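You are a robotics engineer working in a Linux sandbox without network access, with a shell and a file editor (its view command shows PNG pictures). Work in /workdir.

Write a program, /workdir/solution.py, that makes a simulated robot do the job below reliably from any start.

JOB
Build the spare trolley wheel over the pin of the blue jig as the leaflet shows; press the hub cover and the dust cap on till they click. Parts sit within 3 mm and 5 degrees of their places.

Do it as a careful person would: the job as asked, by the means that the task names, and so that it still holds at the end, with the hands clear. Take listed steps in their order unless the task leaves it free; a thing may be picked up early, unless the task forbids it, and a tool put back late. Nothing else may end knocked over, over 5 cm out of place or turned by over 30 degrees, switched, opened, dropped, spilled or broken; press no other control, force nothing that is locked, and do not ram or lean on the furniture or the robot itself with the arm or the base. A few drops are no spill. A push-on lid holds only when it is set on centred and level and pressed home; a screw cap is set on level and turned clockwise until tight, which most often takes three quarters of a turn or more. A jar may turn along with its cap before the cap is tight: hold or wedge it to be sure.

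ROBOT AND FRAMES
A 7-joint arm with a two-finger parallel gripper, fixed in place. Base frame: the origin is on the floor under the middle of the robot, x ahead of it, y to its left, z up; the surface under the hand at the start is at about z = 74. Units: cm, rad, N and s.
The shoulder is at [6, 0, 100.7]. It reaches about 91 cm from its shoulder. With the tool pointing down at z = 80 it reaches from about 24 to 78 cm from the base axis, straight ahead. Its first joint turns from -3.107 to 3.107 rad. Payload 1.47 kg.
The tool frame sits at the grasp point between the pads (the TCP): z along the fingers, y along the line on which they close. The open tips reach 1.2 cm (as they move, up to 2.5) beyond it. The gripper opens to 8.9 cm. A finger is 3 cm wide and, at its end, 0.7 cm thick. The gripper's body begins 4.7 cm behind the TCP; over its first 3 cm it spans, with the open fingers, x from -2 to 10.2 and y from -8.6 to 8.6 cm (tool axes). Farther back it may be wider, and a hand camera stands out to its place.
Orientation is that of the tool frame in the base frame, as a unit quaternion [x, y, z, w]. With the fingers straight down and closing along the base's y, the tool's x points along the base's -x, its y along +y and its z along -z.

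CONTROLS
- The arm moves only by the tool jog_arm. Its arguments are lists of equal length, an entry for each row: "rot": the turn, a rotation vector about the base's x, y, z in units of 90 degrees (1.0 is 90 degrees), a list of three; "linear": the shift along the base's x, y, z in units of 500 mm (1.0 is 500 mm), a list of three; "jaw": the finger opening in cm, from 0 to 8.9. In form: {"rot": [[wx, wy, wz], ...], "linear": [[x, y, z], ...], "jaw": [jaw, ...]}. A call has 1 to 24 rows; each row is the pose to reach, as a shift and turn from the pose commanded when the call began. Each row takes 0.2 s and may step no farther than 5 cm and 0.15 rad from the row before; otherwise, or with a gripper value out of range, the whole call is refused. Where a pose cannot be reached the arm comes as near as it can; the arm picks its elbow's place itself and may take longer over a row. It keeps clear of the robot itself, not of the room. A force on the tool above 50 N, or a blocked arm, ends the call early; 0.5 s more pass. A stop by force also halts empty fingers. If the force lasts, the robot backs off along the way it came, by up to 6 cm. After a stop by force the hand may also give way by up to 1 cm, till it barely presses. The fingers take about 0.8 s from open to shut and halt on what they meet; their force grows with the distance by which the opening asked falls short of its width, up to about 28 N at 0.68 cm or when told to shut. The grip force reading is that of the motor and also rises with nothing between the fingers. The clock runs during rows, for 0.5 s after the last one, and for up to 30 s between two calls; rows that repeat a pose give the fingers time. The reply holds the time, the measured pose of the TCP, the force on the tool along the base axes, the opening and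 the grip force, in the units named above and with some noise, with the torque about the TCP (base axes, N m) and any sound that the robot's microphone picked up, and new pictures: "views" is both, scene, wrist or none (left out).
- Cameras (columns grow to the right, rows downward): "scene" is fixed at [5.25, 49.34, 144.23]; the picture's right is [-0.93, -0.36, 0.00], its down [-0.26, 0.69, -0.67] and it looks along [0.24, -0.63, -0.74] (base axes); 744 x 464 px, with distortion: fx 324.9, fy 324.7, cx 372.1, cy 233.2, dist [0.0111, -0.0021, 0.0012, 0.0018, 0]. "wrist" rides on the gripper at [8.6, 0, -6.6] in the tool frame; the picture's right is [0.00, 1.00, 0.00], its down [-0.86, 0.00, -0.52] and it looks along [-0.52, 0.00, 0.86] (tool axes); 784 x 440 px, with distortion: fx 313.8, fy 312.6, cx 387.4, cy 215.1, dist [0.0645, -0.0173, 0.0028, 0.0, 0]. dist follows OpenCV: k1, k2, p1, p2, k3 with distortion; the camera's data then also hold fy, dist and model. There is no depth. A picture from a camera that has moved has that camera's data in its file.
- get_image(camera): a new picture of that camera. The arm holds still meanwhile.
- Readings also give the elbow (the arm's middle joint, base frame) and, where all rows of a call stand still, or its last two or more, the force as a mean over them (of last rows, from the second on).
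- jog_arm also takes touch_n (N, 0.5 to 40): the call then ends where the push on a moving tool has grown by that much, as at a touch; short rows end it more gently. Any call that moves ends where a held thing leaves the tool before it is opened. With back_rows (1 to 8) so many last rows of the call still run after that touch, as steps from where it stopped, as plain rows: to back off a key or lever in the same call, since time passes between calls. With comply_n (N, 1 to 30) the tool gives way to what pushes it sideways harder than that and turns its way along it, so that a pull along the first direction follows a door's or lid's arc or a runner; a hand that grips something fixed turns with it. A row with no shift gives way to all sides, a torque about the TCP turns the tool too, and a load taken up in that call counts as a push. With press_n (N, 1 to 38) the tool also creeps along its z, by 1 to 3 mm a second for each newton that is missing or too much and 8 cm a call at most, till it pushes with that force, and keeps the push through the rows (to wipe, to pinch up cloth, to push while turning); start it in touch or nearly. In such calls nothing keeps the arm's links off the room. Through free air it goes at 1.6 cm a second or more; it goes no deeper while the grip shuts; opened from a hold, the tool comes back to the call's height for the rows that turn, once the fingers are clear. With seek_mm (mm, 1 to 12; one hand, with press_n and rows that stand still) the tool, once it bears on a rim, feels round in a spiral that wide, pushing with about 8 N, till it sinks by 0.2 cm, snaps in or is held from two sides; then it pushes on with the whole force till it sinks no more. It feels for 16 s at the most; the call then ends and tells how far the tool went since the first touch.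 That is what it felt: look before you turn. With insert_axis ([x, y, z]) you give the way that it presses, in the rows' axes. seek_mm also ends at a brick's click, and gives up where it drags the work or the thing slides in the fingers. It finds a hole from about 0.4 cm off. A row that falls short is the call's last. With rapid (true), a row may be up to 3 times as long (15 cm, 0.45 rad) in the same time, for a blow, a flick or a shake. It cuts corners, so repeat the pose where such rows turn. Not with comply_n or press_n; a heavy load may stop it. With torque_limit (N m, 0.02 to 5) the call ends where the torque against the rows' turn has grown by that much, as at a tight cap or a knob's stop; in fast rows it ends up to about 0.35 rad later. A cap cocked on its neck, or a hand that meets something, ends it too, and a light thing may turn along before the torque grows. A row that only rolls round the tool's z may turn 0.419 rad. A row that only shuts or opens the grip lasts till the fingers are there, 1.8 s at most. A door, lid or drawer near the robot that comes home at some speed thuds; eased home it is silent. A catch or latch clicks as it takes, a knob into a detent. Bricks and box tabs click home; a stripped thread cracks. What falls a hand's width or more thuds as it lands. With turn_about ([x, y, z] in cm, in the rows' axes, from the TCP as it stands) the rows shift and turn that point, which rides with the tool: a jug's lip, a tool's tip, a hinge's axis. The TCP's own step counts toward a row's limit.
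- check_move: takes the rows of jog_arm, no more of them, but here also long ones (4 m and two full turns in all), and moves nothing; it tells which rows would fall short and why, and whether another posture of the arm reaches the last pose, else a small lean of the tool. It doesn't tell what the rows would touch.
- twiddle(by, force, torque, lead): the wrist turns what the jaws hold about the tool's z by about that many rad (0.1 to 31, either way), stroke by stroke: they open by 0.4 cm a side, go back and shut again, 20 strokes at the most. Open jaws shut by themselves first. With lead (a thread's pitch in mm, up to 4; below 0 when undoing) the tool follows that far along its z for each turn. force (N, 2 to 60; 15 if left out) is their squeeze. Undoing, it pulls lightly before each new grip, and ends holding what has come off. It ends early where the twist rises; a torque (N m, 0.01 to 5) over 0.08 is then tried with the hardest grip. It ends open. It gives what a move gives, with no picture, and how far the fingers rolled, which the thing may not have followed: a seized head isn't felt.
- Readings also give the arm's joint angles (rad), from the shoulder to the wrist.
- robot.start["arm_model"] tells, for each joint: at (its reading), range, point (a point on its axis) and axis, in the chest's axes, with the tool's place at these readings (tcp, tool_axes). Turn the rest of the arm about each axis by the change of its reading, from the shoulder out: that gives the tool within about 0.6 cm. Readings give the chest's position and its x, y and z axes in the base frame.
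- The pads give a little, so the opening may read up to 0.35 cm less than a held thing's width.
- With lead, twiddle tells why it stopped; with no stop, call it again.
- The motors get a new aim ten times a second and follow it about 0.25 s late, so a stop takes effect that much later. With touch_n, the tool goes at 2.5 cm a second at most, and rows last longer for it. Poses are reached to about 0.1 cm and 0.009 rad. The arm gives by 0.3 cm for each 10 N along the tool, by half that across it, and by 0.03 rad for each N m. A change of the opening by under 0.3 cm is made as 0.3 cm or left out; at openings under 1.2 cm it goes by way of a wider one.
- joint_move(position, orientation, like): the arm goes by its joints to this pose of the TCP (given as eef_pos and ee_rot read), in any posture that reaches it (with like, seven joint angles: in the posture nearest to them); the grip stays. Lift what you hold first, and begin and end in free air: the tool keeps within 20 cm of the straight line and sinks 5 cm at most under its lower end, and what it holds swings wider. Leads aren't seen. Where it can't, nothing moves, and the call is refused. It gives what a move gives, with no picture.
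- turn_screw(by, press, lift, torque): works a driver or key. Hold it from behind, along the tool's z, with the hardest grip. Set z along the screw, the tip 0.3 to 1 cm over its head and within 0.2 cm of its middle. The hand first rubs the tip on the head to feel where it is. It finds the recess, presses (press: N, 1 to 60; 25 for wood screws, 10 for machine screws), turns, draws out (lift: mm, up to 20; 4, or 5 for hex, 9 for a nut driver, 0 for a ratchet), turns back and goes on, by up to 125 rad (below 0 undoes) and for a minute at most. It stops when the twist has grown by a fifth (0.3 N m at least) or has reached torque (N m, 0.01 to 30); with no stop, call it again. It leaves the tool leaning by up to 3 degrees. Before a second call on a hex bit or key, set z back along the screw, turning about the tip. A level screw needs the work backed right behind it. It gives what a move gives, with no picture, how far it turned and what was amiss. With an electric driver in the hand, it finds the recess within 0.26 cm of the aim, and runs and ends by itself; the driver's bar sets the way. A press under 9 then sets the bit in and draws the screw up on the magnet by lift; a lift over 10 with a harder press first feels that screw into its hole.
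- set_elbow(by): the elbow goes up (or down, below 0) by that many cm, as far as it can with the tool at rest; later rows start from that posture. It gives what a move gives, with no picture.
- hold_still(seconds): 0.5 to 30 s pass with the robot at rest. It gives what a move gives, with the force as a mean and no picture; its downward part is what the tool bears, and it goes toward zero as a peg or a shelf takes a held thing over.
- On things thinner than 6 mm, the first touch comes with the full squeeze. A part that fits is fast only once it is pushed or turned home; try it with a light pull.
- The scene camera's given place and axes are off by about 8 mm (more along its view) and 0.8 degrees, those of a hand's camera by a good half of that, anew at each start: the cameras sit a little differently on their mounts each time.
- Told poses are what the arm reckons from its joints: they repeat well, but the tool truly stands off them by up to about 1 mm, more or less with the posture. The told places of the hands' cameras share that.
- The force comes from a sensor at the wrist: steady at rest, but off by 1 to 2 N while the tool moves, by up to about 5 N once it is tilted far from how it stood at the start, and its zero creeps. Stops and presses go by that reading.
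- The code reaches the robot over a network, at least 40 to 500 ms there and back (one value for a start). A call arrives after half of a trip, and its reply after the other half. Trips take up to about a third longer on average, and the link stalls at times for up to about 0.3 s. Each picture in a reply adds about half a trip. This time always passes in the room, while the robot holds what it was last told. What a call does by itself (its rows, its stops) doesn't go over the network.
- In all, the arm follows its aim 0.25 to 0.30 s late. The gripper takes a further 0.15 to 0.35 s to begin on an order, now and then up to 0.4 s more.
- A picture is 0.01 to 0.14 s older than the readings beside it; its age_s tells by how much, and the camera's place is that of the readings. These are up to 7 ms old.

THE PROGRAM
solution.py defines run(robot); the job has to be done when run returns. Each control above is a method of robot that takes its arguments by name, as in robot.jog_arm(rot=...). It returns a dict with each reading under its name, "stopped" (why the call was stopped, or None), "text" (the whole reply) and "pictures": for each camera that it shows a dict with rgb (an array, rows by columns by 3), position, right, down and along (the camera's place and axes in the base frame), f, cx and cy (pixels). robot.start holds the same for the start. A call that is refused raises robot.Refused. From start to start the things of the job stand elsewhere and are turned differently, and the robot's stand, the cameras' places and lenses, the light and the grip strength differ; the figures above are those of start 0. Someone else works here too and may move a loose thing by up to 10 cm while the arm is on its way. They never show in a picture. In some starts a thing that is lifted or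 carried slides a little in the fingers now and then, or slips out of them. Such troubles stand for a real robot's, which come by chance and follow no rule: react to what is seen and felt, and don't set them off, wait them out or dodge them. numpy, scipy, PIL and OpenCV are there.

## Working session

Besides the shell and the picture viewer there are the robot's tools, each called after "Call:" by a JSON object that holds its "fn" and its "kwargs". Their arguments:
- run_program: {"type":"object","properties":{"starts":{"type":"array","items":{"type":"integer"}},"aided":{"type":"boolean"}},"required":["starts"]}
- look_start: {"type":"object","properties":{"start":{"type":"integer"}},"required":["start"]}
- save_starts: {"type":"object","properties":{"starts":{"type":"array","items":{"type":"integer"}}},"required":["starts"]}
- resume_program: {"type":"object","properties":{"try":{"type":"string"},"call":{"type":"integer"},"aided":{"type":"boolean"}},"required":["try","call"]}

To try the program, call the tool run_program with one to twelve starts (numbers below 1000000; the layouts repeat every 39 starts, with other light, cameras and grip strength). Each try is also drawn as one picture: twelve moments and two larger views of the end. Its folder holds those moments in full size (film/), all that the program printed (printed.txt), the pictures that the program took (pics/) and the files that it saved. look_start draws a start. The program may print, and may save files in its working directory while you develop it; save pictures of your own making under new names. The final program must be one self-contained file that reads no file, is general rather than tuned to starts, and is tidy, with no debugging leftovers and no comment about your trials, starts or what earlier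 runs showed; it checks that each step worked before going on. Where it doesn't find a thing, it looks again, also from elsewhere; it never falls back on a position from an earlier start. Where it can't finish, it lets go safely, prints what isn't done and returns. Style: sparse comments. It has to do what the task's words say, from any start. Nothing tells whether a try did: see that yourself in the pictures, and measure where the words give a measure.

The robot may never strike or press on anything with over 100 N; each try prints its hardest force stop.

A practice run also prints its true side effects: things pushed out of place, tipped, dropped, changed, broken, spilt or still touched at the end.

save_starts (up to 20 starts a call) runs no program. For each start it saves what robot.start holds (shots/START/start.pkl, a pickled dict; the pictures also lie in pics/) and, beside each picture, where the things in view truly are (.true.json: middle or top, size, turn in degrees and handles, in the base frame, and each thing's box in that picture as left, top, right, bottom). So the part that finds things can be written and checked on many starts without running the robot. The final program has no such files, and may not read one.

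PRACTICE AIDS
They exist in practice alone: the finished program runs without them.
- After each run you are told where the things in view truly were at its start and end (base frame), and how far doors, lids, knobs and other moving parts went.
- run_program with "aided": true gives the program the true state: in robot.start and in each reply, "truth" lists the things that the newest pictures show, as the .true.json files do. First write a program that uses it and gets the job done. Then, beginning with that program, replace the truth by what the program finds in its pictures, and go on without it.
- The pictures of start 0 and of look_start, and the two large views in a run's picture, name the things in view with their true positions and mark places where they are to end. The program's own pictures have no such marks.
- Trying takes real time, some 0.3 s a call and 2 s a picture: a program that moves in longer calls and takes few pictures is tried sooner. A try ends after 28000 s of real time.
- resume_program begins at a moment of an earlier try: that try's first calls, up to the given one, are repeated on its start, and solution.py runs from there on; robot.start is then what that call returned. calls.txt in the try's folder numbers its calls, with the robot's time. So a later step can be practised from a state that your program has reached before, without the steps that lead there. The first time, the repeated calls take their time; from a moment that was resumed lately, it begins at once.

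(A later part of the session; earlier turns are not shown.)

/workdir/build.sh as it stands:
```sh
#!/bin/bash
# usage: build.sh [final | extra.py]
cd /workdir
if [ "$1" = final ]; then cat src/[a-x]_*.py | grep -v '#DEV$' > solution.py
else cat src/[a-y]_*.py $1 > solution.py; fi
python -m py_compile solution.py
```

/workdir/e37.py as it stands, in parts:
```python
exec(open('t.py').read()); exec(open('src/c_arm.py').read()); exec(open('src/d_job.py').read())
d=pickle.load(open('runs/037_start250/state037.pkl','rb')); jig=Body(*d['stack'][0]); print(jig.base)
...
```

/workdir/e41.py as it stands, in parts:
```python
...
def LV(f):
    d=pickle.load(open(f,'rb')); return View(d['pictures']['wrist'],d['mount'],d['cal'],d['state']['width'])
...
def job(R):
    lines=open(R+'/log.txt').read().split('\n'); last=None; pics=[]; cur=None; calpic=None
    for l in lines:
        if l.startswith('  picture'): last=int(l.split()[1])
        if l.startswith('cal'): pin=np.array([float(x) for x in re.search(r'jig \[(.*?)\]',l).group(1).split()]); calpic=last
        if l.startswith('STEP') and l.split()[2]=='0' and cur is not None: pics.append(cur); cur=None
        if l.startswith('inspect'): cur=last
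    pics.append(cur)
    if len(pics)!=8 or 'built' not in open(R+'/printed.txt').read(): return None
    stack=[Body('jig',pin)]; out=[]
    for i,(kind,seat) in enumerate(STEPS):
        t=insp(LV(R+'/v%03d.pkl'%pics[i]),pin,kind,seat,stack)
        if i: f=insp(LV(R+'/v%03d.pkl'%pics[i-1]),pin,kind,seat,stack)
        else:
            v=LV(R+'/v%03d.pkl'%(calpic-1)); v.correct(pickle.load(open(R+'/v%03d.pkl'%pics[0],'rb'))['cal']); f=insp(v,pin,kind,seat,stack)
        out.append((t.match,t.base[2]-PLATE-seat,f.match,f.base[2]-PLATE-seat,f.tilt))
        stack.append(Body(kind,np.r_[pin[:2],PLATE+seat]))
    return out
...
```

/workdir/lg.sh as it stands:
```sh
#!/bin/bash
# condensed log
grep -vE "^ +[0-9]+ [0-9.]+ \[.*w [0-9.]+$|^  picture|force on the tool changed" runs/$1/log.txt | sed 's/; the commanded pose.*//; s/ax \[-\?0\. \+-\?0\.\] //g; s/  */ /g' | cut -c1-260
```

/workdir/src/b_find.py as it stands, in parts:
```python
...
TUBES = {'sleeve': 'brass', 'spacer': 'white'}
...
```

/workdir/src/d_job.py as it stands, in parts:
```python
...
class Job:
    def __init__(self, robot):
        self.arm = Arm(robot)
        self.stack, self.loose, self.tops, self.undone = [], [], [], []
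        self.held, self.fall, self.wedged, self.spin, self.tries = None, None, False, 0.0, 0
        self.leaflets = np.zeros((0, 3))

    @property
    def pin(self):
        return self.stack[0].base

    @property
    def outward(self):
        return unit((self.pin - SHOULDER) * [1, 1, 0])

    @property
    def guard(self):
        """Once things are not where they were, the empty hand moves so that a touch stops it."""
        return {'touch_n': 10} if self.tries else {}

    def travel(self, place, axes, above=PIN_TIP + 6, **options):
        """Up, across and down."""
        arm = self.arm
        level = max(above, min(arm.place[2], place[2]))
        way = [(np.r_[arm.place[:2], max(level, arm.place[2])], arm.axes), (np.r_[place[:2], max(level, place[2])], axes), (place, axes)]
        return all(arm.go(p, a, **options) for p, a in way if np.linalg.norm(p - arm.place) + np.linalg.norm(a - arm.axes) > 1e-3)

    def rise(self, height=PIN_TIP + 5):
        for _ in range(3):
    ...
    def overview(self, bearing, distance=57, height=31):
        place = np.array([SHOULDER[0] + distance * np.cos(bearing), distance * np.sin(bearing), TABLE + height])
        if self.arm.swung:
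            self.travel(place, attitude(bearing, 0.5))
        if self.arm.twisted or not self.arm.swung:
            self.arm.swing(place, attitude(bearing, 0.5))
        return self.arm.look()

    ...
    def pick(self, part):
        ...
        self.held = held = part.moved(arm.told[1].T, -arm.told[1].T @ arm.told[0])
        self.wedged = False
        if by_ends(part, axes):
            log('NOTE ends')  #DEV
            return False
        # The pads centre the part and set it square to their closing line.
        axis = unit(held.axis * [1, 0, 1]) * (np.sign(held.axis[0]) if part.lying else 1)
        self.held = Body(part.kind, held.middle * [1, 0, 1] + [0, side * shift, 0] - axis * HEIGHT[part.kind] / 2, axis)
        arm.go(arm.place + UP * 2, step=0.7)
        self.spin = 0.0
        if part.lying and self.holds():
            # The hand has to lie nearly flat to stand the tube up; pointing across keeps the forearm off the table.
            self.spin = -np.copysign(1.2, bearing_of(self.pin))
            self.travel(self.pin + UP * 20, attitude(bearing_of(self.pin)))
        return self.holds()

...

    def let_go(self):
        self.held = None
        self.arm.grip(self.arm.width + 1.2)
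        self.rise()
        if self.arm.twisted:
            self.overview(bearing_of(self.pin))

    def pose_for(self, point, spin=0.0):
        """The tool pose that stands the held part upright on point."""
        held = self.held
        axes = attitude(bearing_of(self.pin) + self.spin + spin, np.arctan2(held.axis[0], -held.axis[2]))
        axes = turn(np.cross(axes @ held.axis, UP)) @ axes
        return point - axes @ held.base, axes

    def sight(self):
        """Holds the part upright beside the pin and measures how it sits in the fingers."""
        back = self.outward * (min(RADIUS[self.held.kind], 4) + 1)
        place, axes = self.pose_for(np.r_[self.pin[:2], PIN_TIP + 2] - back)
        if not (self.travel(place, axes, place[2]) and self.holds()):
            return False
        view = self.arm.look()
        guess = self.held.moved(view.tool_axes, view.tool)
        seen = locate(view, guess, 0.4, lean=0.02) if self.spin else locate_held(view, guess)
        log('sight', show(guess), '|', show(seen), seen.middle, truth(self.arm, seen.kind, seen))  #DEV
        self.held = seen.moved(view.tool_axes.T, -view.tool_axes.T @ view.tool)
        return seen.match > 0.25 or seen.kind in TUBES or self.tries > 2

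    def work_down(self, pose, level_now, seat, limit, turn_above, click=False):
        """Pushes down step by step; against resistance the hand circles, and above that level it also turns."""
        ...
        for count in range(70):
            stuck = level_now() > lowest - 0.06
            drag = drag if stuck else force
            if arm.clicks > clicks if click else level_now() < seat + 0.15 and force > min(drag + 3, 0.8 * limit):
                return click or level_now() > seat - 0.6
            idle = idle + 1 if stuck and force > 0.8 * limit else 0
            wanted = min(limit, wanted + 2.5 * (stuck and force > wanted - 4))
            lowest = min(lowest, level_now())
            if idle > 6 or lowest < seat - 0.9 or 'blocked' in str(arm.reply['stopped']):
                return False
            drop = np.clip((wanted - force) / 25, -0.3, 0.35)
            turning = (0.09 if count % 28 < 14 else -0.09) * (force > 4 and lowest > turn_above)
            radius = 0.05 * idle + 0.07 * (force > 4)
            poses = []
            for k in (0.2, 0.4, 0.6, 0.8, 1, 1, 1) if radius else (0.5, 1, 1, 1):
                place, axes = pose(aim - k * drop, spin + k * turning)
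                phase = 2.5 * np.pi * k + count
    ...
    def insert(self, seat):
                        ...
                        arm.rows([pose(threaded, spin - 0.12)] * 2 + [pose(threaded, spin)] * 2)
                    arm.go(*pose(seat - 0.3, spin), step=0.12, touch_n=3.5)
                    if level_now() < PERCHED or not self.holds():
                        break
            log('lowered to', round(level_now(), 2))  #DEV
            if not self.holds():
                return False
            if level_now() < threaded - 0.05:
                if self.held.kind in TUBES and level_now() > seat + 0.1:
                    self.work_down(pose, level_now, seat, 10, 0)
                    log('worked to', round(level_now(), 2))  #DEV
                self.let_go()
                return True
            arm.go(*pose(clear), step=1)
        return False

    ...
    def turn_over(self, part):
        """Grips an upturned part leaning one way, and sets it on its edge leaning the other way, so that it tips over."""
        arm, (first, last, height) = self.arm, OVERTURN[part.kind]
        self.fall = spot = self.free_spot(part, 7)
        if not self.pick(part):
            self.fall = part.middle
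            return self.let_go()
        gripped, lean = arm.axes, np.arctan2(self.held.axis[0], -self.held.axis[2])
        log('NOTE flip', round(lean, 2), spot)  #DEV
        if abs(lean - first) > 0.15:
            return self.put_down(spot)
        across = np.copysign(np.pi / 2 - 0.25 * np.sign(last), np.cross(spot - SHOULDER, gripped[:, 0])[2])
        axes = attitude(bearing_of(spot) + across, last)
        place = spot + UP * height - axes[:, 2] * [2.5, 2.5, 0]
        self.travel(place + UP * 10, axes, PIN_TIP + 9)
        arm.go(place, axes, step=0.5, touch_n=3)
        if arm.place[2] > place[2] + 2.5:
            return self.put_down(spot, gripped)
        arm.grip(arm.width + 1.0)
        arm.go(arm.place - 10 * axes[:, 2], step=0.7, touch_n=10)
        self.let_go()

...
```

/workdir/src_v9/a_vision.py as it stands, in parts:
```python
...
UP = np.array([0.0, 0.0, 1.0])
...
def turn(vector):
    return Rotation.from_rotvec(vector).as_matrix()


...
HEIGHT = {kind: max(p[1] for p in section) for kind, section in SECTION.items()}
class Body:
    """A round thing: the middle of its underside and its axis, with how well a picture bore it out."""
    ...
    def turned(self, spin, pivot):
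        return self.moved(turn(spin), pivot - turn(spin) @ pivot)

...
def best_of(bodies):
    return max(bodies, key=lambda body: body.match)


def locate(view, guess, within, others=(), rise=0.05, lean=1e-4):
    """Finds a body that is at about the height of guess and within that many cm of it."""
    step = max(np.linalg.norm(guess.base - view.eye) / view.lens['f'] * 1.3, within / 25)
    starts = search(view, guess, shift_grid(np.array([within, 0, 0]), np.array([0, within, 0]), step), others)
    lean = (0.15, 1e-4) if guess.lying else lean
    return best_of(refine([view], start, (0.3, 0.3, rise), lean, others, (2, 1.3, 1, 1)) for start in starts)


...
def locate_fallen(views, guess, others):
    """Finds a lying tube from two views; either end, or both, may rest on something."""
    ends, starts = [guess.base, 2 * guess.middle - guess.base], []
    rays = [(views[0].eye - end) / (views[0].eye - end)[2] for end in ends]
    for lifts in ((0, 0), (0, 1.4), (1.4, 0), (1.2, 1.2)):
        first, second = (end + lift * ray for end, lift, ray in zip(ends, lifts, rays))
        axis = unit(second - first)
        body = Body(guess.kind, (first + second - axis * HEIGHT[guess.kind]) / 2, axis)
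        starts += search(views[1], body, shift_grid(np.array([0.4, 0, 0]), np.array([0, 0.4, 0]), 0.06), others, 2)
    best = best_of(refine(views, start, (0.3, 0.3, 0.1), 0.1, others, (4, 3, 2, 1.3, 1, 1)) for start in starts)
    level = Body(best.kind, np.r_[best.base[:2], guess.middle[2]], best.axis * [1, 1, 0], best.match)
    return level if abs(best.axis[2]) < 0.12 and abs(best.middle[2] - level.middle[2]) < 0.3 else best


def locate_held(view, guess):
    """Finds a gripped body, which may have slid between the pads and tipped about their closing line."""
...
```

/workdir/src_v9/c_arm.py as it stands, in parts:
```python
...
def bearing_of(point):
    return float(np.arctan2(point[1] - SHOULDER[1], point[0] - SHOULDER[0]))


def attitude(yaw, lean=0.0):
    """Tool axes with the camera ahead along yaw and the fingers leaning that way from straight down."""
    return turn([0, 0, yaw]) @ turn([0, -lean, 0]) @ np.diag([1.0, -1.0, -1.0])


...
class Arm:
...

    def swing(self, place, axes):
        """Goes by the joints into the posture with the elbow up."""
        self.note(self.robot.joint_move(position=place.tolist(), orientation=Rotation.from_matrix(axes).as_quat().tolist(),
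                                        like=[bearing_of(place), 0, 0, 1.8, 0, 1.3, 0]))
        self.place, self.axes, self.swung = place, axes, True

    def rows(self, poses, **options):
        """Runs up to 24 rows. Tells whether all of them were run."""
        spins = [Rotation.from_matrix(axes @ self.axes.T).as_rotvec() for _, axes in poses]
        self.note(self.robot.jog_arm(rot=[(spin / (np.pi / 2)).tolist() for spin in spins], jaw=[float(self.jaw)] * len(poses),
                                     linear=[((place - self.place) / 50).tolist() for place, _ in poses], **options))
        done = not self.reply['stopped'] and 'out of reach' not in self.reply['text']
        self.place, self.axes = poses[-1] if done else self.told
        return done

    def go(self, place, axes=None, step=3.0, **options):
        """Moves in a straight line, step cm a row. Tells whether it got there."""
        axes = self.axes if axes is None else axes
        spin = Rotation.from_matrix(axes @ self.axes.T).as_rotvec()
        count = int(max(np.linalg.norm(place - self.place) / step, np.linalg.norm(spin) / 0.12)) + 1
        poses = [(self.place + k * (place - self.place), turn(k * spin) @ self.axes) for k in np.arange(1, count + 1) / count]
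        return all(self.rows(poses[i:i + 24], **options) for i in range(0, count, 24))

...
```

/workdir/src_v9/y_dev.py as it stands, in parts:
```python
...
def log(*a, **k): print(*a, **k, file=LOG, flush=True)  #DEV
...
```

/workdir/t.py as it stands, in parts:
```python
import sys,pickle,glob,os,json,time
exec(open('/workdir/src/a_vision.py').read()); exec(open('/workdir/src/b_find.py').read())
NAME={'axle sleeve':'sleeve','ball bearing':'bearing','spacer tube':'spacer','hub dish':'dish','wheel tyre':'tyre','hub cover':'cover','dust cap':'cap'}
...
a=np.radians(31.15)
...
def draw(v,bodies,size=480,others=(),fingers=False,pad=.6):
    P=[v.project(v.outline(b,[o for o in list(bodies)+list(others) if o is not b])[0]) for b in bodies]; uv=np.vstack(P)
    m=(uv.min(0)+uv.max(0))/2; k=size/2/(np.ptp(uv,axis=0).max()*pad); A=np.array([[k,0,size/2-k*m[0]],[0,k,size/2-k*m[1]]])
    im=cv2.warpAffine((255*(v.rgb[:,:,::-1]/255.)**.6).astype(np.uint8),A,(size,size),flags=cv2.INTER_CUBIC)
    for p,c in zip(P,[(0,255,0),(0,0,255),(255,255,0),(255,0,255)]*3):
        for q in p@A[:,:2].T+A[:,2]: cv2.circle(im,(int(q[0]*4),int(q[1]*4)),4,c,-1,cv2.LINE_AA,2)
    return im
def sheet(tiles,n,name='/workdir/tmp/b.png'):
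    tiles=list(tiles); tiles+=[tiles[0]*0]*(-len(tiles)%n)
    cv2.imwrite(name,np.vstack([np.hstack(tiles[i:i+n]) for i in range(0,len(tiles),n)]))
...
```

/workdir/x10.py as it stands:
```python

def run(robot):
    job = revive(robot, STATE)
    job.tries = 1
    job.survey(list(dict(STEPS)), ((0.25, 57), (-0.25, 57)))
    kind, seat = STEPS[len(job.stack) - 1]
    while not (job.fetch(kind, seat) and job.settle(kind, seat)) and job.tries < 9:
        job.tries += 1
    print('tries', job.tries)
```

```bash
cd /workdir && tail -42 runs/045_start315/log.txt | cut -c1-330; tail -8 runs/045_start315/calls.txt
```

```text
lowered to 5.89
    145 240.0 [59.53 17.07 83.73] F [-0.3 -0.8  0. ] w 1.75 Q [ 1.5   1.17 -0.92  1.81 -0.83  1.05  2.4 ] [12.2, 27.91, 109.09]
    146 240.8 [57.76 16.54 83.75] F [ 0.1 -0.4  0.4] w 1.75 Q [ 1.54  1.15 -0.92  1.88 -0.83  1.05  2.43] [10.89, 27.89, 109.9]
  picture 32
sight spacer [58.7  15.4  83.07] ax [-0.6  0. ] m 0.39 | spacer [58.71 15.39 83.06] ax [-0.7  0.1] m 0.39 [58.7  15.39 84.35] ('TRUE', ([58.8, 15.2, 84.3], 171, -30.0))
    148 241.9 [59.8  16.85 83.67] F [-0.3 -0.7  0. ] w 1.75 Q [ 1.49  1.17 -0.92  1.81 -0.83  1.04  2.4 ] [12.28, 27.8, 109.2]
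    149 244.5 [59.77 16.8  81.82] F [-0.3 -0.5  0.8] w 1.75 stopped in row 9: the force on the tool changed by as much as was asked; the commanded pose now lies on the row's line, as far along as the tool got Q [ 1.48  1.21 -0.9   1.79 -0.82  1.04  2.42] [12.81, 27.99, 107.99]
lowered to 5.9
    150 245.5 [59.66 16.99 83.71] F [-0.4 -0.5  0.1] w 1.75 Q [ 1.5   1.17 -0.92  1.81 -0.83  1.04  2.4 ] [12.2, 27.79, 109.29]
    151 246.3 [57.72 16.71 83.78] F [-0.5 -0.4  0.1] w 1.75 Q [ 1.55  1.14 -0.92  1.88 -0.83  1.04  2.42] [10.81, 27.8, 110.1]
  picture 33
sight spacer [58.62 15.54 83.04] ax [-0.2 -0. ] m 0.39 | spacer [58.68 15.46 83.05] ax [ 0.1 -0. ] m 0.39 [58.68 15.46 84.33] ('TRUE', ([58.8, 15.3, 84.3], 171, -29.0))
    153 247.4 [59.36 17.47 83.66] F [-0.3 -0.6  0.1] w 1.75 Q [ 1.5   1.17 -0.91  1.81 -0.82  1.06  2.4 ] [12.0, 27.89, 109.1]
    154 249.8 [59.35 17.48 81.24] F [-0.3 -0.3  0.2] w 1.75 Q [ 1.48  1.22 -0.88  1.77 -0.81  1.06  2.42] [12.59, 28.19, 107.49]
    155 250.7 [59.35 17.48 81.27] F [-0.3 -0.3  0.3] w 1.75 Q [ 1.48  1.22 -0.88  1.77 -0.81  1.06  2.42] [12.59, 28.19, 107.49]
    156 251.5 [59.43 17.37 81.27] F [-0.4 -0.2  0.4] w 1.75 Q [ 1.48  1.22 -0.88  1.77 -0.81  1.06  2.43] [12.59, 28.19, 107.49]
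    157 252.3 [59.43 17.39 81.27] F [-0.3 -0.2  0.4] w 1.75 Q [ 1.48  1.22 -0.88  1.77 -0.81  1.06  2.43] [12.59, 28.19, 107.49]
    158 253.9 [59.43 17.51 81.05] F [-0.4 -0.1  0.3] w 1.75 stopped in row 5: the force on the tool changed by as much as was asked; the commanded pose now lies on the row's line, as far along as the tool got Q [ 1.48  1.23 -0.88  1.77 -0.81  1.06  2.42] [12.71, 28.21, 107.39]
lowered to 5.14
    159 255.0 [59.4  17.42 81.06] F [-0.49  0.12  0.69] w 1.75 Q [ 1.48  1.23 -0.88  1.77 -0.81  1.06  2.43] [12.71, 28.21, 107.39]
    160 256.1 [59.38 17.51 81.02] F [-1.3  0.1 -0.4] w 1.75 stopped in row 2: the force on the tool changed by as much as was asked; the commanded pose now lies on the row's line, as far along as the tool got Q [ 1.48  1.23 -0.88  1.77 -0.8   1.06  2.43] [12.71, 28.21, 107.39]
    161 257.5 [59.37 17.47 80.85] F [-3.13  2.27  2.7 ] w 1.75 Q [ 1.48  1.23 -0.88  1.77 -0.8   1.06  2.43] [12.7, 28.31, 107.22]
    162 258.9 [59.37 17.47 80.84] F [-4.21  2.36  5.52] w 1.75 Q [ 1.48  1.24 -0.88  1.76 -0.8   1.06  2.43] [12.7, 28.31, 107.22]
    163 261.0 [59.22 17.35 80.4 ] F [-0.7   2.75  1.59] w 1.75 Q [ 1.53  1.23 -0.91  1.86 -0.89  0.95  2.51] [11.31, 28.49, 107.52]
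    164 262.4 [59.23 17.36 80.38] F [-5.93  3.33  8.89] w 1.75 Q [ 1.53  1.23 -0.9   1.85 -0.88  0.96  2.52] [11.41, 28.5, 107.4]
    165 264.4 [59.09 17.26 80.04] F [-0.44  2.7   3.14] w 1.75 Q [ 1.57  1.23 -0.94  1.93 -0.96  0.86  2.6 ] [10.1, 28.69, 107.39]
    166 265.8 [59.1  17.26 80.02] F [-5.89  2.28  9.2 ] w 1.75 Q [ 1.58  1.24 -0.94  1.94 -0.97  0.85  2.6 ] [10.1, 28.7, 107.3]
    167 267.9 [59.01 17.13 80.  ] F [-2.95  3.54  9.15] w 1.75 Q [ 1.62  1.25 -0.98  2.01 -1.07  0.76  2.7 ] [8.8, 28.9, 107.2]
    168 269.9 [58.93 16.99 80.  ] F [-4.14  3.24 10.53] w 1.75 Q [ 1.67  1.28 -1.02  2.07 -1.18  0.66  2.81] [7.52, 29.21, 106.51]
    169 271.9 [58.84 16.84 79.99] F [-3.62  3.17 10.64] w 1.75 Q [ 1.72  1.33 -1.07  2.12 -1.31  0.57  2.96] [6.2, 29.4, 105.31]
    170 273.9 [58.77 16.66 79.97] F [-2.74  2.5   9.03] w 1.75 Q [ 1.87  1.64 -1.23  2.18 -1.23  0.25  3.06] [1.99, 29.28, 97.1]
    171 276.0 [58.7  16.54 79.93] F [-4.06  1.35  8.39] w 1.75 Q [ 1.99  1.97 -1.33  2.25 -1.04 -0.06  3.08] [-0.19, 26.3, 88.09]
    172 277.4 [58.69 16.53 79.92] F [-2.4 -0.9  8. ] w 1.75 out of reach, approached as far as the arm can: row 4 (row 4: joint 2, 7 at its end (1 is at the shoulder); short by 0.4 cm and 0.052 rad) Q [ 2.02  2.06 -1.34  2.27 -0.99 -0.13  3.08] [-0.41, 25.1, 86.0]
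    173 278.2 [58.66 16.55 79.92] F [-1.1 -1.6  8.9] w 1.75 out of reach, approached as far as the arm can: row 1 (row 1: joint 2, 7 at its end (1 is at the shoulder); short by 0.7 cm and 0.087 rad) Q [ 2.02  2.05 -1.34  2.27 -0.99 -0.12  3.08] [-0.4, 25.09, 86.09]
    175 280.0 [58.65 16.75 85.27] F [-0.3 -0.9 -0.1] w 1.75 Q [ 2.01  2.04 -1.43  2.39 -0.73 -0.26  2.74] [-0.31, 25.6, 86.9]
spot [ 9.64 53.1  22.96]
    176 283.0 [58.05 17.12 86.12] F [-0.9 -0.1  1.4] w 1.75 the wrist leant on something, up to 47 N stopped in row 2: the arm was blocked; the commanded pose is now the measured one Q [ 1.82  1.67 -1.    2.24  1.37 -0.47  0.61] [3.19, 29.09, 94.9]
    177 284.2 [57.8  16.49 86.52] F [-0.7 -3.   0.3] w 1.75 the wrist leant on something, up to 50 N hardest press of base, trunk or arm so far: 45 N stopped in row 4: the arm was blocked (hand on something outside); the commanded pose is now the measured one Q [ 1.83  1.69 -1.    2.24  1.42 -0.46  0.58] [2.91, 28.91, 94.42]
    178 285.3 [57.6  15.97 86.71] F [-0.4 -0.6  0.4] w 1.75 the wrist leant on something, up to 32 N hardest press of base, trunk or arm so far: 45 N stopped in row 3: the arm was blocked (hand on something outside); the commanded pose is now the measured one Q [ 1.83  1.69 -1.    2.25  1.44 -0.46  0.57] [2.8, 28.91, 94.29]
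    179 286.6 [57.66 15.84 86.74] F [-0.16 -0.58  0.27] w 2.96 the wrist leant on something, up to 5 N hardest press of base, trunk or arm so far: 45 N Q [ 1.83  1.69 -1.    2.25  1.43 -0.46  0.58] [3.0, 28.91, 94.3]
    180 287.8 [57.66 15.84 86.74] F [-0.2  -0.56  0.25] w 4.14 hardest press of base, trunk or arm so far: 45 N Q [ 1.83  1.69 -1.    2.25  1.43 -0.46  0.58] [3.0, 28.91, 94.3]
    181 290.2 [57.63 15.88 98.98] F [-0.2 -0.5  0.1] w 4.14 hardest press of base, trunk or arm so far: 45 N Q [ 1.87  1.36 -1.23  2.44  1.07 -0.5   0.57] [2.3, 29.2, 105.21]
173 278.2 s jog_arm
174 280.0 s jog_arm
175 283.0 s jog_arm
176 284.2 s jog_arm
177 285.3 s jog_arm
178 286.6 s jog_arm
179 287.8 s jog_arm
180 290.2 s jog_arm
```

```bash
cd /workdir && grep -n "STEP spacer 0" runs/045_start315/log.txt; sed -n '/STEP spacer 0/,/ 145 240.0/p' runs/045_start315/log.txt | sed 's/stopped in row \([0-9]*\): the force on the tool changed.*tool got/TOUCH/' | cut -c1-220; cat > e44.py <<'EOF'
from e41 import *
R='runs/045_start315/'
tiles=[]
for i in (30,31,32,33):
    v=LV(R+'v%03d.pkl'%i)
    tiles.append(draw(v,[Body('spacer',[58.68,15.46,83.05])],pad=1.0) if i==33 else cv2.resize((255*(v.rgb[:,172:612,::-1]/255.)**.6).astype(np.uint8),(480,480)))
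sheet(tiles,2)
EOF
python e44.py
```

```text
135:STEP spacer 0
STEP spacer 0
    104 181.1 [49.44 16.73 87.07] F [-0.3 -0.2  0. ] w 8.89
  picture 25
close 0.71 spacer [49.54 16.66 74.  ] ax [-0. -0.] m 0.73
    106 183.1 [49.45 16.62 86.98] F [0.1 0.  0.1] w 3.46
    107 184.4 [49.45 16.61 80.56] F [-0.2 -0.2  0.2] w 3.46
  picture 26
hover spacer [49.53 16.67 74.  ] ax [-0. -0.] m 0.65 lean 0.00 ('TRUE', ([49.5, 16.7, 75.3], 0, -88.0))
    109 185.4 [49.43 16.61 80.6 ] F [-0.3 -0.2  0.1] w 3.46
    110 187.8 [49.47 16.64 77.06] F [-0.1 -0.3  0. ] w 3.46
    111 189.3 [49.47 16.64 77.07] F [-0.16 -0.32 -0.1 ] w 1.79
    112 190.5 [49.52 16.69 79.15] F [-0.1  0.   0.1] w 1.79
    113 191.7 [49.47 16.64 86.14] F [-0.1  0.1 -0.1] w 1.79
    114 193.0 [56.69 15.68 86.01] F [0.  0.1 0.3] w 1.79
DROP spacer [-4.34 -0.15  8.99]
    115 194.2 [56.67 15.67 86.11] F [-0.09  0.03 -0.06] w 2.81
    116 195.4 [56.67 15.67 86.1 ] F [-0.08  0.05 -0.08] w 0.0
NOTE SLIP [56.15 15.85 83.08]
    117 196.7 [56.67 15.67 86.1 ] F [-0.08  0.07 -0.08] w 1.22
STEP spacer 1
    118 198.5 [56.65 15.65 87.  ] F [-0.1 -0.1 -0.1] w 8.89
    119 200.4 [55.38 15.65 87.53] F [-0.4 -0.4  0. ] w 8.89
  picture 27
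close 0.37 spacer [50.16 23.36 74.  ] ax [0. 0.] m 0.29
close 0.27 spacer [50.41 22.69 74.9 ] ax [-30.4  48.5] m 0.57
    121 205.0 [54.58 23.61 87.46] F [-0.2 -0.3  0.1] w 8.89
  picture 28
fallen spacer [50.19 22.89 74.67] ax [-27.1  49.6] m 0.64 [49.58 24.   74.87] 81 ('TRUE', ([49.6, 23.9, 74.9], 90, 32.0))
    123 208.2 [49.42 24.23 87.02] F [-0.2  0.   0. ] w 3.34
    124 210.9 [49.43 24.21 81.73] F [ 0.  -0.1 -0.1] w 3.34
  picture 29
hover spacer [50.29 22.83 74.67] ax [-29.3  48.4] m 0.45 lean -0.15 ('TRUE', ([49.6, 23.9, 74.9], 90, 32.0))
    126 211.9 [49.52 24.17 81.74] F [ 0.  -0.2 -0.2] w 3.34
    127 215.2 [49.47 24.09 76.73] F [-0.1 -0.2  0.1] w 3.34
    128 216.6 [49.49 24.17 76.74] F [-0.03  0.1   0.07] w 1.79
    129 217.8 [49.51 24.14 78.67] F [-0.1  0.  -0.4] w 1.79
    130 219.0 [49.45 24.1  87.02] F [-0.1  0.1 -0.3] w 1.79
    131 222.1 [60.46 15.98 94.03] F [-0.4  0.1 -0.4] w 1.75
    132 225.9 [57.57 16.88 83.77] F [-0.2 -0.3  0.3] w 1.75 Q [ 1.55  1.15 -0.92  1.88 -0.83  1.05  2.43] [10.59, 27.91, 109.9]
  picture 30
sight spacer [58.69 15.41 83.08] ax [-0.2 -0. ] m 0.00 | spacer [58.56 15.62 83.08] ax [-0.5  0. ] m 0.40 [58.55 15.62 84.37] ('TRUE', ([58.6, 15.5, 84.3], 171, -29.0))
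    134 226.9 [59.44 17.26 83.69] F [-0.2 -0.1  0.2] w 1.75 Q [ 1.51  1.17 -0.92  1.82 -0.83  1.04  2.4 ] [11.89, 27.89, 109.21]
    135 229.4 [59.44 17.3  81.26] F [-1.5  1.1  1.2] w 1.75 Q [ 1.48  1.22 -0.89  1.78 -0.81  1.04  2.43] [12.51, 28.2, 107.61]
    136 230.2 [59.44 17.3  81.26] F [-2.6  1.8  1.2] w 1.75 Q [ 1.48  1.22 -0.89  1.78 -0.81  1.04  2.43] [12.62, 28.19, 107.6]
    137 231.0 [59.44 17.3  81.26] F [-4.7  2.9  1.9] w 1.75 Q [ 1.48  1.22 -0.89  1.78 -0.81  1.04  2.43] [12.62, 28.19, 107.6]
    138 231.8 [59.45 17.31 81.26] F [-7.2  3.9  2.8] w 1.75 Q [ 1.48  1.22 -0.89  1.78 -0.81  1.04  2.43] [12.62, 28.19, 107.6]
    139 233.2 [59.44 17.3  81.26] F [-0.6  0.1  0.8] w 1.75 TOUCH Q [ 1.48  1.22 -0.89  1.78 -0.81  1.05  2.43] [12.62, 28.19, 107.6]
lowered to 5.36
    140 234.4 [59.78 17.02 83.69] F [-0.3 -0.4  0. ] w 1.75 Q [ 1.5   1.18 -0.92  1.81 -0.83  1.04  2.4 ] [12.19, 27.89, 109.11]
    141 235.2 [57.77 16.65 83.74] F [-0.4 -0.7  0.2] w 1.75 Q [ 1.55  1.15 -0.92  1.89 -0.84  1.04  2.43] [10.71, 27.89, 109.89]
  picture 31
sight spacer [58.74 15.45 83.08] ax [-0.4 -0. ] m 0.40 | spacer [58.67 15.53 83.08] ax [-0.5  0. ] m 0.39 [58.66 15.53 84.37] ('TRUE', ([58.8, 15.3, 84.3], 171, -29.0))
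    143 236.3 [59.67 17.18 83.66] F [-0.2 -0.2  0.2] w 1.75 Q [ 1.5   1.17 -0.92  1.81 -0.83  1.04  2.4 ] [12.19, 27.79, 109.2]
    144 238.8 [59.65 17.2  81.8 ] F [-0.6 -0.5  1.1] w 1.75 TOUCH Q [ 1.48  1.21 -0.89  1.78 -0.82  1.04  2.42] [12.59, 28.09, 107.99]
lowered to 5.89
    145 240.0 [59.53 17.07 83.73] F [-0.3 -0.8  0. ] w 1.75 Q [ 1.5   1.17 -0.92  1.81 -0.83  1.05  2.4 ] [12.2, 27.91, 109.09]
```

View /workdir/tmp/b.png

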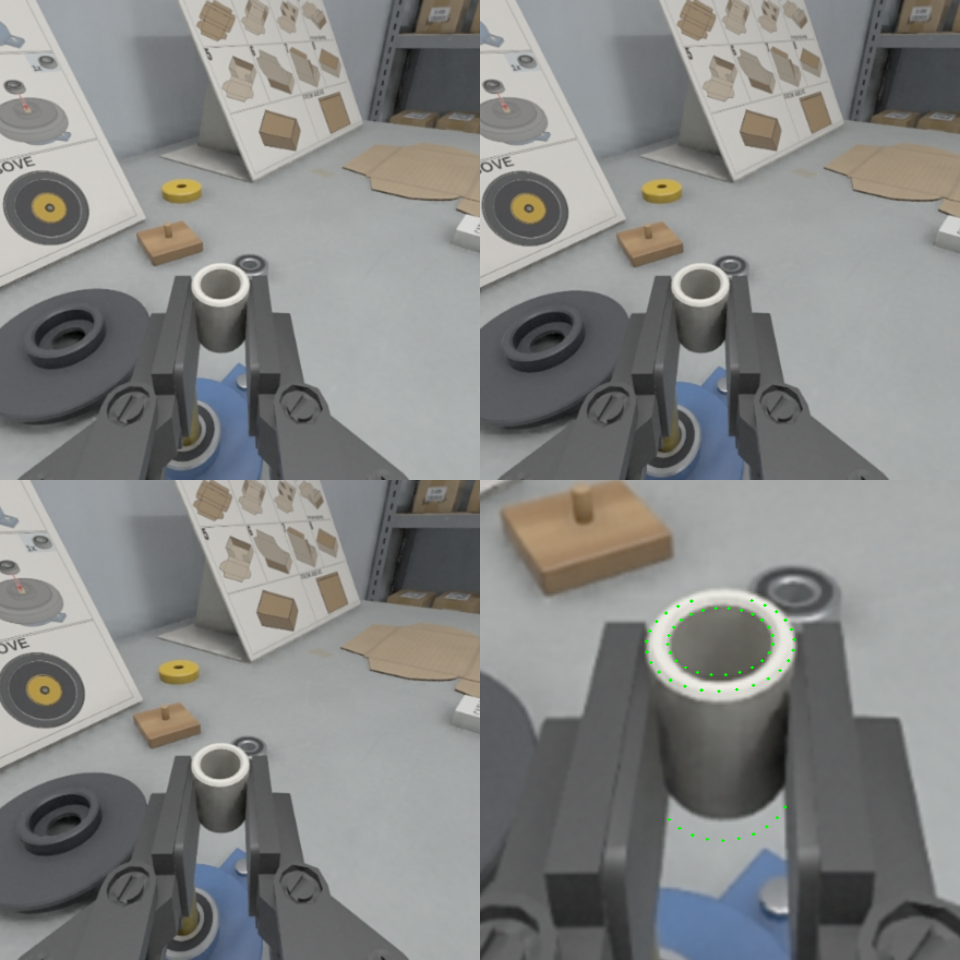

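```bash
cd /workdir && cat > e45.py <<'EOF'
from e41 import *
num=lambda s:np.array([float(x) for x in s.split()])
def parse(s):
    m=re.match(r'\s*(\w+) \[(.*?)\] ax \[(.*?)\]',s); a=np.radians(num(m.group(3)))
    return Body(m.group(1),num(m.group(2)),[*a,np.sqrt(max(0,1-a@a))])
for R in sorted(glob.glob('runs/0[234]*')):
    if not os.path.exists(R+'/log.txt'): continue
    lines=open(R+'/log.txt').read().split('\n')
    for i,l in enumerate(lines):
        if l.startswith('  picture'): last=int(l.split()[1])
        if l.startswith('sight') and ' Q ' in lines[i-2] and 'TRUE' in l and 'm 0.00 |' in l and l.split()[1] in TUBES:
            g=parse(l[6:]); v=LV(R+'/v%03d.pkl'%last)
            T=eval(l[l.index("('TRUE'"):])[1]
            old=locate(v,g,0.4,lean=0.02)
            across=v.tool_axes[:,1]
            t0=time.time()
            c=[locate(v,g.turned(across*a,g.middle),0.4,rise=0.1,lean=0.02) for a in (-0.24,-0.16,-0.08,0.08,0.16,0.24)]
            new=best_of(c); t0=time.time()-t0
            h=locate_held(v,g)
            f=lambda b:'m %.2f err %.2f tilt %4.1f'%(b.match,np.linalg.norm((b.middle-T[0])[:2]),np.degrees(b.tilt))
            print(R[5:],g.kind,'true tilt',min(T[1],180-T[1]),'| old',f(old),'| multi',f(new),'| held',f(h))
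EOF
python e45.py
```

```text
023_start146 sleeve true tilt 15 | old m 0.32 err 0.67 tilt  0.1 | multi m 0.47 err 0.22 tilt  9.3 | held m 0.71 err 0.37 tilt 16.5
023_start146 sleeve true tilt 1 | old m 0.59 err 0.09 tilt  0.8 | multi m 0.58 err 0.67 tilt 13.7 | held m 0.60 err 0.09 tilt  0.8
023_start151 sleeve true tilt 1 | old m 0.55 err 0.05 tilt  0.3 | multi m 0.54 err 0.64 tilt 13.7 | held m 0.57 err 0.16 tilt  0.8
023_start151 spacer true tilt 0 | old m 0.80 err 0.01 tilt  0.3 | multi m 0.59 err 0.10 tilt  4.9 | held m 0.83 err 0.02 tilt  0.6
023_start153 sleeve true tilt 0 | old m 0.84 err 0.06 tilt  0.4 | multi m 0.61 err 0.24 tilt  4.0 | held m 0.83 err 0.02 tilt  0.7
023_start154 spacer true tilt 1 | old m 0.91 err 0.07 tilt  0.7 | multi m 0.54 err 0.15 tilt  4.0 | held m 0.90 err 0.08 tilt  0.8
024_start142 sleeve true tilt 1 | old m 0.60 err 0.09 tilt  0.9 | multi m 0.61 err 0.28 tilt  4.4 | held m 0.62 err 0.14 tilt  1.0
024_start142 spacer true tilt 1 | old m 0.87 err 0.02 tilt  0.4 | multi m 0.65 err 0.11 tilt  3.9 | held m 0.87 err 0.02 tilt  0.6
024_start148 spacer true tilt 4 | old m 0.55 err 0.04 tilt  0.1 | multi m 0.79 err 0.04 tilt  4.2 | held m 0.78 err 0.04 tilt  3.0
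024_start152 sleeve true tilt 1 | old m 0.68 err 0.04 tilt  1.1 | multi m 0.57 err 0.28 tilt  4.4 | held m 0.68 err 0.02 tilt  1.0
024_start152 spacer true tilt 3 | old m 0.52 err 0.16 tilt  0.6 | multi m 0.71 err 0.06 tilt  4.2 | held m 0.68 err 0.05 tilt  3.8
024_start155 sleeve true tilt 1 | old m 0.70 err 0.02 tilt  0.5 | multi m 0.60 err 0.21 tilt  4.4 | held m 0.73 err 0.04 tilt  0.9
039_start250 sleeve true tilt 4 | old m 0.31 err 0.16 tilt  0.2 | multi m 0.57 err 0.43 tilt 13.0 | held m 0.60 err 0.27 tilt  3.5
040_start300 sleeve true tilt 1 | old m 0.58 err 0.03 tilt  0.9 | multi m 0.58 err 0.20 tilt  4.8 | held m 0.60 err 0.04 tilt  0.9
040_start301 sleeve true tilt 1 | old m 0.76 err 0.11 tilt  0.9 | multi m 0.58 err 0.15 tilt  4.1 | held m 0.78 err 0.11 tilt  1.0
040_start302 sleeve true tilt 0 | old m 0.51 err 0.05 tilt  1.1 | multi m 0.43 err 0.28 tilt  4.2 | held m 0.50 err 0.07 tilt  1.2
040_start302 spacer true tilt 1 | old m 0.64 err 0.10 tilt  1.3 | multi m 0.54 err 0.08 tilt  4.4 | held m 0.63 err 0.11 tilt  1.4
040_start303 spacer true tilt 1 | old m 0.76 err 0.12 tilt  0.4 | multi m 0.58 err 0.12 tilt  4.2 | held m 0.75 err 0.11 tilt  0.9
040_start304 sleeve true tilt 0 | old m 0.47 err 0.07 tilt  0.4 | multi m 0.44 err 0.27 tilt  4.8 | held m 0.50 err 0.13 tilt  0.8
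040_start305 sleeve true tilt 0 | old m 0.77 err 0.06 tilt  0.7 | multi m 0.54 err 0.21 tilt  4.0 | held m 0.79 err 0.05 tilt  0.8
040_start305 spacer true tilt 1 | old m 0.67 err 0.03 tilt  0.6 | multi m 0.52 err 0.12 tilt  4.0 | held m 0.74 err 0.03 tilt  1.0
040_start306 spacer true tilt 0 | old m 0.90 err 0.04 tilt  0.8 | multi m 0.66 err 0.12 tilt  4.5 | held m 0.90 err 0.04 tilt  0.8
040_start307 sleeve true tilt 0 | old m 0.66 err 0.04 tilt  0.8 | multi m 0.63 err 0.22 tilt  4.6 | held m 0.66 err 0.03 tilt  1.4
041_start301 spacer true tilt 1 | old m 0.83 err 0.06 tilt  1.0 | multi m 0.66 err 0.14 tilt  4.0 | held m 0.84 err 0.06 tilt  1.2
044_start306 sleeve true tilt 0 | old m 0.82 err 0.06 tilt  0.2 | multi m 0.66 err 0.22 tilt  3.9 | held m 0.83 err 0.03 tilt  0.3
045_start310 spacer true tilt 1 | old m 0.57 err 0.08 tilt  0.4 | multi m 0.52 err 0.04 tilt  4.5 | held m 0.64 err 0.10 tilt  1.2
045_start311 spacer true tilt 9 | old m 0.34 err 0.09 tilt  0.5 | multi m 0.67 err 0.16 tilt  9.4 | held m 0.71 err 0.06 tilt 10.0
045_start312 spacer true tilt 1 | old m 0.77 err 0.03 tilt  0.5 | multi m 0.55 err 0.09 tilt  3.5 | held m 0.75 err 0.04 tilt  0.6
045_start313 sleeve true tilt 0 | old m 0.62 err 0.10 tilt  0.5 | multi m 0.68 err 0.21 tilt  4.8 | held m 0.73 err 0.10 tilt  1.2
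045_start313 spacer true tilt 0 | old m 0.77 err 0.05 tilt  0.9 | multi m 0.51 err 0.09 tilt  9.5 | held m 0.77 err 0.05 tilt  1.0
045_start314 sleeve true tilt 0 | old m 0.84 err 0.04 tilt  0.9 | multi m 0.63 err 0.18 tilt  4.4 | held m 0.84 err 0.04 tilt  0.9
045_start315 spacer true tilt 9 | old m 0.39 err 0.13 tilt  0.5 | multi m 0.84 err 0.09 tilt  9.8 | held m 0.84 err 0.10 tilt 10.0
045_start316 sleeve true tilt 0 | old m 0.66 err 0.05 tilt  0.7 | multi m 0.54 err 0.14 tilt  4.4 | held m 0.66 err 0.03 tilt  0.6
045_start317 spacer true tilt 1 | old m 0.68 err 0.02 tilt  0.7 | multi m 0.54 err 0.07 tilt  4.6 | held m 0.69 err 0.01 tilt  0.8
```

```bash
cd /workdir && python - <<'EOF'
def sub(s,a,b):
    assert s.count(a)==1,(a,s.count(a)); return s.replace(a,b)
p='src/a_vision.py'; s=open(p).read()
s=sub(s,"abs(best.axis[2]) < 0.12 and","abs(best.axis[2]) * HEIGHT[best.kind] < 0.6 and")
open(p,'w').write(s)
p='src/c_arm.py'; s=open(p).read()
s=sub(s,'''    def swing(self''','''    @property
    def fell_short(self):
        return 'out of reach' in self.reply['text'] or 'blocked' in str(self.reply['stopped'])

    def swing(self''')
s=sub(s,'''not self.reply['stopped'] and 'out of reach' not in self.reply['text']''','''not (self.reply['stopped'] or self.fell_short)''')
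open(p,'w').write(s)
p='src/d_job.py'; s=open(p).read()
s=sub(s,"locate(view, guess, 0.4, lean=0.02) if self.spin else locate_held(view, guess)","locate_held(view, guess)")
s=sub(s,"'blocked' in str(arm.reply['stopped'])","arm.fell_short")
s=sub(s,'''                if self.held.kind in TUBES and level_now() > seat + 0.1:
                    self.work_down(pose, level_now, seat, 10, 0)
''','''                # A flat hand reaches below the tube, and has no room to turn.
                slack, turn_above = (0.8, clear) if self.spin else (0.1, 0)
                if self.held.kind in TUBES and level_now() > seat + slack:
                    self.work_down(pose, level_now, seat, 10, turn_above)
''')
s=sub(s,'''    def let_go(self):
        self.held = None
''','''    def lean(self):
        """The hand's lean at which the held part is upright."""
        return np.arctan2(self.held.axis[0], -self.held.axis[2])

    def let_go(self):
        self.held, self.spin = None, 0.0
''')
s=sub(s,'''        arm.go(arm.place + UP * 2, step=0.7)
        self.spin = 0.0
''','''        arm.go(arm.place + UP * 2, step=0.7)
''')
s=sub(s,'''        held = self.held
        axes = attitude(bearing_of(self.pin) + self.spin + spin, np.arctan2(held.axis[0], -held.axis[2]))
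        axes = turn(np.cross(axes @ held.axis, UP)) @ axes
        return point - axes @ held.base, axes
''','''        axes = attitude(bearing_of(self.pin) + self.spin + spin, self.lean())
        axes = turn(np.cross(axes @ self.held.axis, UP)) @ axes
        return point - axes @ self.held.base, axes
''')
s=sub(s,'''        arm = self.arm
        axes = arm.axes if axes is None else axes
''','''        arm = self.arm
        if self.spin:
            self.overview(bearing_of(self.pin))
            axes = attitude(bearing_of(spot), self.lean() - np.pi / 2)
        axes = arm.axes if axes is None else axes
''')
s=sub(s,'''        gripped, lean = arm.axes, np.arctan2(self.held.axis[0], -self.held.axis[2])
        log('NOTE flip', round(lean, 2), spot)  #DEV
        if abs(lean - first) > 0.15:
''','''        gripped = arm.axes
        log('NOTE flip', round(self.lean(), 2), spot)  #DEV
        if abs(self.lean() - first) > 0.15:
''')
open(p,'w').write(s)
EOF
cat x6.py; ls runs/045_start315/state*
cat > tmp/x.py <<'EOF'

STATE='/workdir/runs/045_start315/state117.pkl'
_insert = Job.insert
ONCE = []
def insert(self, seat):
    if not ONCE:
        ONCE.append(1); self.sight(); return False
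    return _insert(self, seat)
Job.insert = insert
EOF
cat x10.py >> tmp/x.py; ./build.sh tmp/x.py
```

```text
_sight = Job.sight
DROPPED = set()
def sight(self):
    arm, kind = self.arm, self.held.kind
    key = len(self.stack)
    if kind not in TUBES and key not in DROPPED:
        DROPPED.add(key)
        rng = np.random.default_rng(int(abs(arm.correction[0]) * 1e6) + key)
        back = self.outward * (min(RADIUS[kind], 4) + 1)
        place, axes = self.pose_for(np.r_[self.pin[:2], PIN_TIP + 2] - back)
        way = unit((place - arm.place) * [1, 1, 0])
        self.travel(place - way * rng.uniform(0, 5), axes, place[2])
        if not self.holds(): return False
        log('DROP', kind, self.carried().base - self.pin)
        arm.grip(arm.width + 1.0)
        arm.rest()
        arm.grip(0)
        return False
    return _sight(self)
Job.sight = sight
runs/045_start315/state023.pkl
runs/045_start315/state037.pkl
runs/045_start315/state058.pkl
runs/045_start315/state067.pkl
runs/045_start315/state103.pkl
runs/045_start315/state117.pkl
```

Call:
{"fn": "resume_program", "kwargs": {"try": "045_start315", "call": 117, "aided": true}}

```text
start 315: the program ran to its end; ended at 324 s after 55 calls; force stops 0; side effects: none; picture: runs/046_start315/film.png
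truly, at the start (base frame, cm): axle sleeve middle [75.5, 3.3, 77.7], turned -112.0 degrees; ball bearing middle [59.3, 4.8, 74.5], turned 165.0 degrees; spacer tube middle [49.5, 16.7, 75.3], turned -88.0 degrees; hub dish middle [70.7, 35.5, 75.5], turned -83.0 degrees; wheel tyre middle [52.8, 34.6, 75.2], turned -16.0 degrees; ball bearing middle [63.2, -5.5, 74.5], turned 132.0 degrees; hub cover middle [70.7, 16.1, 75.3], turned -171.0 degrees; dust cap middle [83.5, -6.3, 74.6], turned 132.0 degrees; retaining ring middle [53.0, 48.3, 74.6], turned 90.0 degrees; retaining ring middle [60.2, 48.0, 74.6], turned 90.0 degrees; retaining ring middle [52.5, 55.5, 74.6], turned 90.0 degrees; retaining ring middle [59.8, 55.3, 74.6], turned 90.0 degrees; thumb nut middle [67.2, 48.2, 74.8], turned 90.0 degrees; retaining ring middle [67.0, 55.4, 74.6], turned 90.0 degrees
truly, at the end (base frame, cm): axle sleeve middle [60.5, 16.0, 77.7], turned -3.0 degrees; ball bearing middle [66.8, 2.0, 74.5], turned 164.0 degrees; spacer tube middle [60.5, 16.0, 77.5], turned -33.0 degrees; hub dish middle [70.7, 35.5, 75.5], turned -83.0 degrees; wheel tyre middle [52.8, 34.6, 75.2], turned -16.0 degrees; ball bearing middle [60.6, 16.1, 75.7], turned 129.0 degrees; hub cover middle [70.7, 16.1, 75.3], turned -171.0 degrees; dust cap middle [83.5, -6.3, 74.6], turned 132.0 degrees; peg block middle [75.5, 3.3, 75.3], turned -112.0 degrees; wheel leaflet middle [90.8, 22.5, 87.3], turned -90.0 degrees; retaining ring middle [60.2, 48.0, 74.6], turned 90.0 degrees; thumb nut middle [67.2, 48.2, 74.8], turned 90.0 degrees; retaining ring middle [53.0, 48.3, 74.6], turned 90.0 degrees; cable carton middle [49.5, -15.8, 74.8], turned -93.0 degrees; thumb nut middle [74.0, 47.8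, 74.8], turned 90.0 degrees; retaining ring middle [59.8, 55.3, 74.6], turned 90.0 degrees
truly, parts that move: flat brown box left back ear turns from 90 (shut) to 0 (open) degrees: 0 at the start, 0 to 0 on the way, 0 at the end; flat brown box left lid wing turns from 90 (shut) to 0 (open) degrees: 0 at the start, 0 to 0 on the way, 0 at the end; flat brown box left side turns from 90 (shut) to 0 (open) degrees: 0 at the start, 0 to 0 on the way, 0 at the end; flat brown box left front ear turns from 90 (shut) to 0 (open) degrees: -0 at the start, -0 to -0 on the way, -0 at the end; flat brown box lid flap turns from 90 (shut) to 0 (open) degrees: 0 at the start, 0 to 0 on the way, 0 at the end; flat brown box lid turns from 90 (shut) to 0 (open) degrees: -0 at the start, -0 to -0 on the way, -0 at the end
tries 2
```

```bash
cd /workdir && ./lg.sh 046_start315 | cut -c1-170 | head -50
```

```text
loose cap [83. -6.] 0.91; dish [71. 36.] 0.82; tyre [53. 35.] 0.79; bearing [67. 2.] 0.71; cover [71. 16.] 0.65; spacer [51. 22.] 0.39; cover [54. 33.] 0.36; spacer [50. 
STEP spacer 1
close 0.27 spacer [50.03 24.35 74. ] m 0.16
close 0.29 spacer [50.24 22.95 74.9 ] ax [-31. 48.2] m 0.54
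fallen spacer [50.29 22.83 74.9 ] ax [-29.6 49.1] m 0.57 [49.63 23.93 74.9 ] 90 ('TRUE', ([49.6, 23.9, 74.9], 90, 32.0))
hover spacer [50.33 22.75 74.89] ax [-30.6 48.4] m 0.63 lean -0.35 ('TRUE', ([49.6, 23.9, 74.9], 90, 32.0))
 136 251.3 [57.39 17.19 84.7 ] F [-0.2 -0.1 0.3] w 1.79 Q [ 1.52 0.85 -0.93 1.99 -0.77 0.87 2.26] [11.5, 23.81, 117.71]
sight spacer [58.68 15.49 83.09] ax [-0. -0.1] m 0.00 | spacer [58.68 15.51 83.03] ax [0.1 0.3] m 0.91 [58.69 15.52 84.32] ('TRUE', ([58.6, 15.5, 84.4], 0, -76.0))
spot [30.66 57.02 0.46]
 138 252.5 [57.32 17.08 86.97] F [-0.6 -0.3 -0.1] w 1.79 Q [ 1.54 0.8 -0.96 2. -0.79 0.89 2.23] [11.01, 22.9, 119.1]
STEP spacer 2
close 0.29 spacer [59.22 0.89 74. ] m 0.18
close 0.27 spacer [ 47.57 -14.24 74. ] m 0.32
close 0.22 spacer [ 53.78 -13.74 74. ] ax [ 0. -0.] m 0.22
close 0.41 spacer [57.13 0.4 74.9 ] ax [57.3 1. ] m 0.64
fallen spacer [57.15 0.45 74.9 ] ax [57.3 -0.5] m 0.61 [58.43 0.44 74.9 ] 90 ('TRUE', ([58.4, 0.4, 74.9], 90, -89.0))
hover spacer [57.17 0.41 74.9 ] ax [57.3 0.8] m 0.57 lean -0.45 ('TRUE', ([58.4, 0.4, 74.9], 90, -89.0))
 160 302.5 [57.3 17.24 84.92] F [-0.1 -0.4 0.3] w 1.75 Q [ 0.85 0.53 -0.17 1.97 -1.19 1.17 2.42] [19.39, 13.8, 123.41]
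sight spacer [58.71 15.45 83.02] ax [-0.2 -0. ] m 0.00 | spacer [58.74 15.48 82.99] ax [-0.9 -0.2] m 0.88 [58.72 15.47 84.28] ('TRUE', ([58.7, 15.5, 84.3], 179, -37.0))
 162 303.7 [59.11 17.86 84.95] F [-0.4 -0.1 0.2] w 1.75 Q [ 0.83 0.57 -0.17 1.89 -1.17 1.17 2.36] [20.42, 14.29, 122.5]
 163 306.1 [59.07 17.74 82.53] F [-0.2 -0.2 0.3] w 1.75 Q [ 0.83 0.63 -0.17 1.88 -1.19 1.15 2.4 ] [21.21, 15.1, 121.4]
 164 307.0 [59.2 17.72 82.55] F [-0.3 -0.2 0.2] w 1.75 Q [ 0.82 0.63 -0.17 1.88 -1.19 1.15 2.4 ] [21.21, 15.1, 121.4]
 165 307.8 [59.19 17.73 82.54] F [-0.2 -0.3 0.3] w 1.75 Q [ 0.82 0.63 -0.17 1.88 -1.19 1.15 2.4 ] [21.21, 15.1, 121.4]
 166 308.6 [59.06 17.77 82.55] F [-0.3 -0.2 0. ] w 1.75 Q [ 0.83 0.62 -0.17 1.88 -1.19 1.15 2.4 ] [21.11, 15.1, 121.41]
 167 314.1 [59.12 17.78 79.66] F [-0.4 -0.1 0.3] w 1.75 Q [ 0.82 0.69 -0.17 1.86 -1.19 1.12 2.45] [22.1, 16.01, 119.9]
lowered to 1.5
 169 318.2 [59.05 17.81 78.66] F [-0.26 -0.24 0.35] w 2.96 Q [ 0.82 0.72 -0.17 1.85 -1.2 1.12 2.47] [22.41, 16.38, 119.39]
 170 319.8 [59.01 17.75 85.95] F [-0.3 -0.3 0.3] w 2.96 Q [ 0.83 0.55 -0.17 1.9 -1.17 1.18 2.35] [19.9, 13.9, 123.0]
inspect spacer [60.51 16.01 76.09] ax [ 0.6 -0.9] m 0.60 level 0.89 unc 0.22 ('TRUE', ([60.5, 16.0, 77.5], 180, -33.0))
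```

```bash
cd /workdir && cp -r src src_v10 && ./build.sh x6.py
```

```text
(no output)
```

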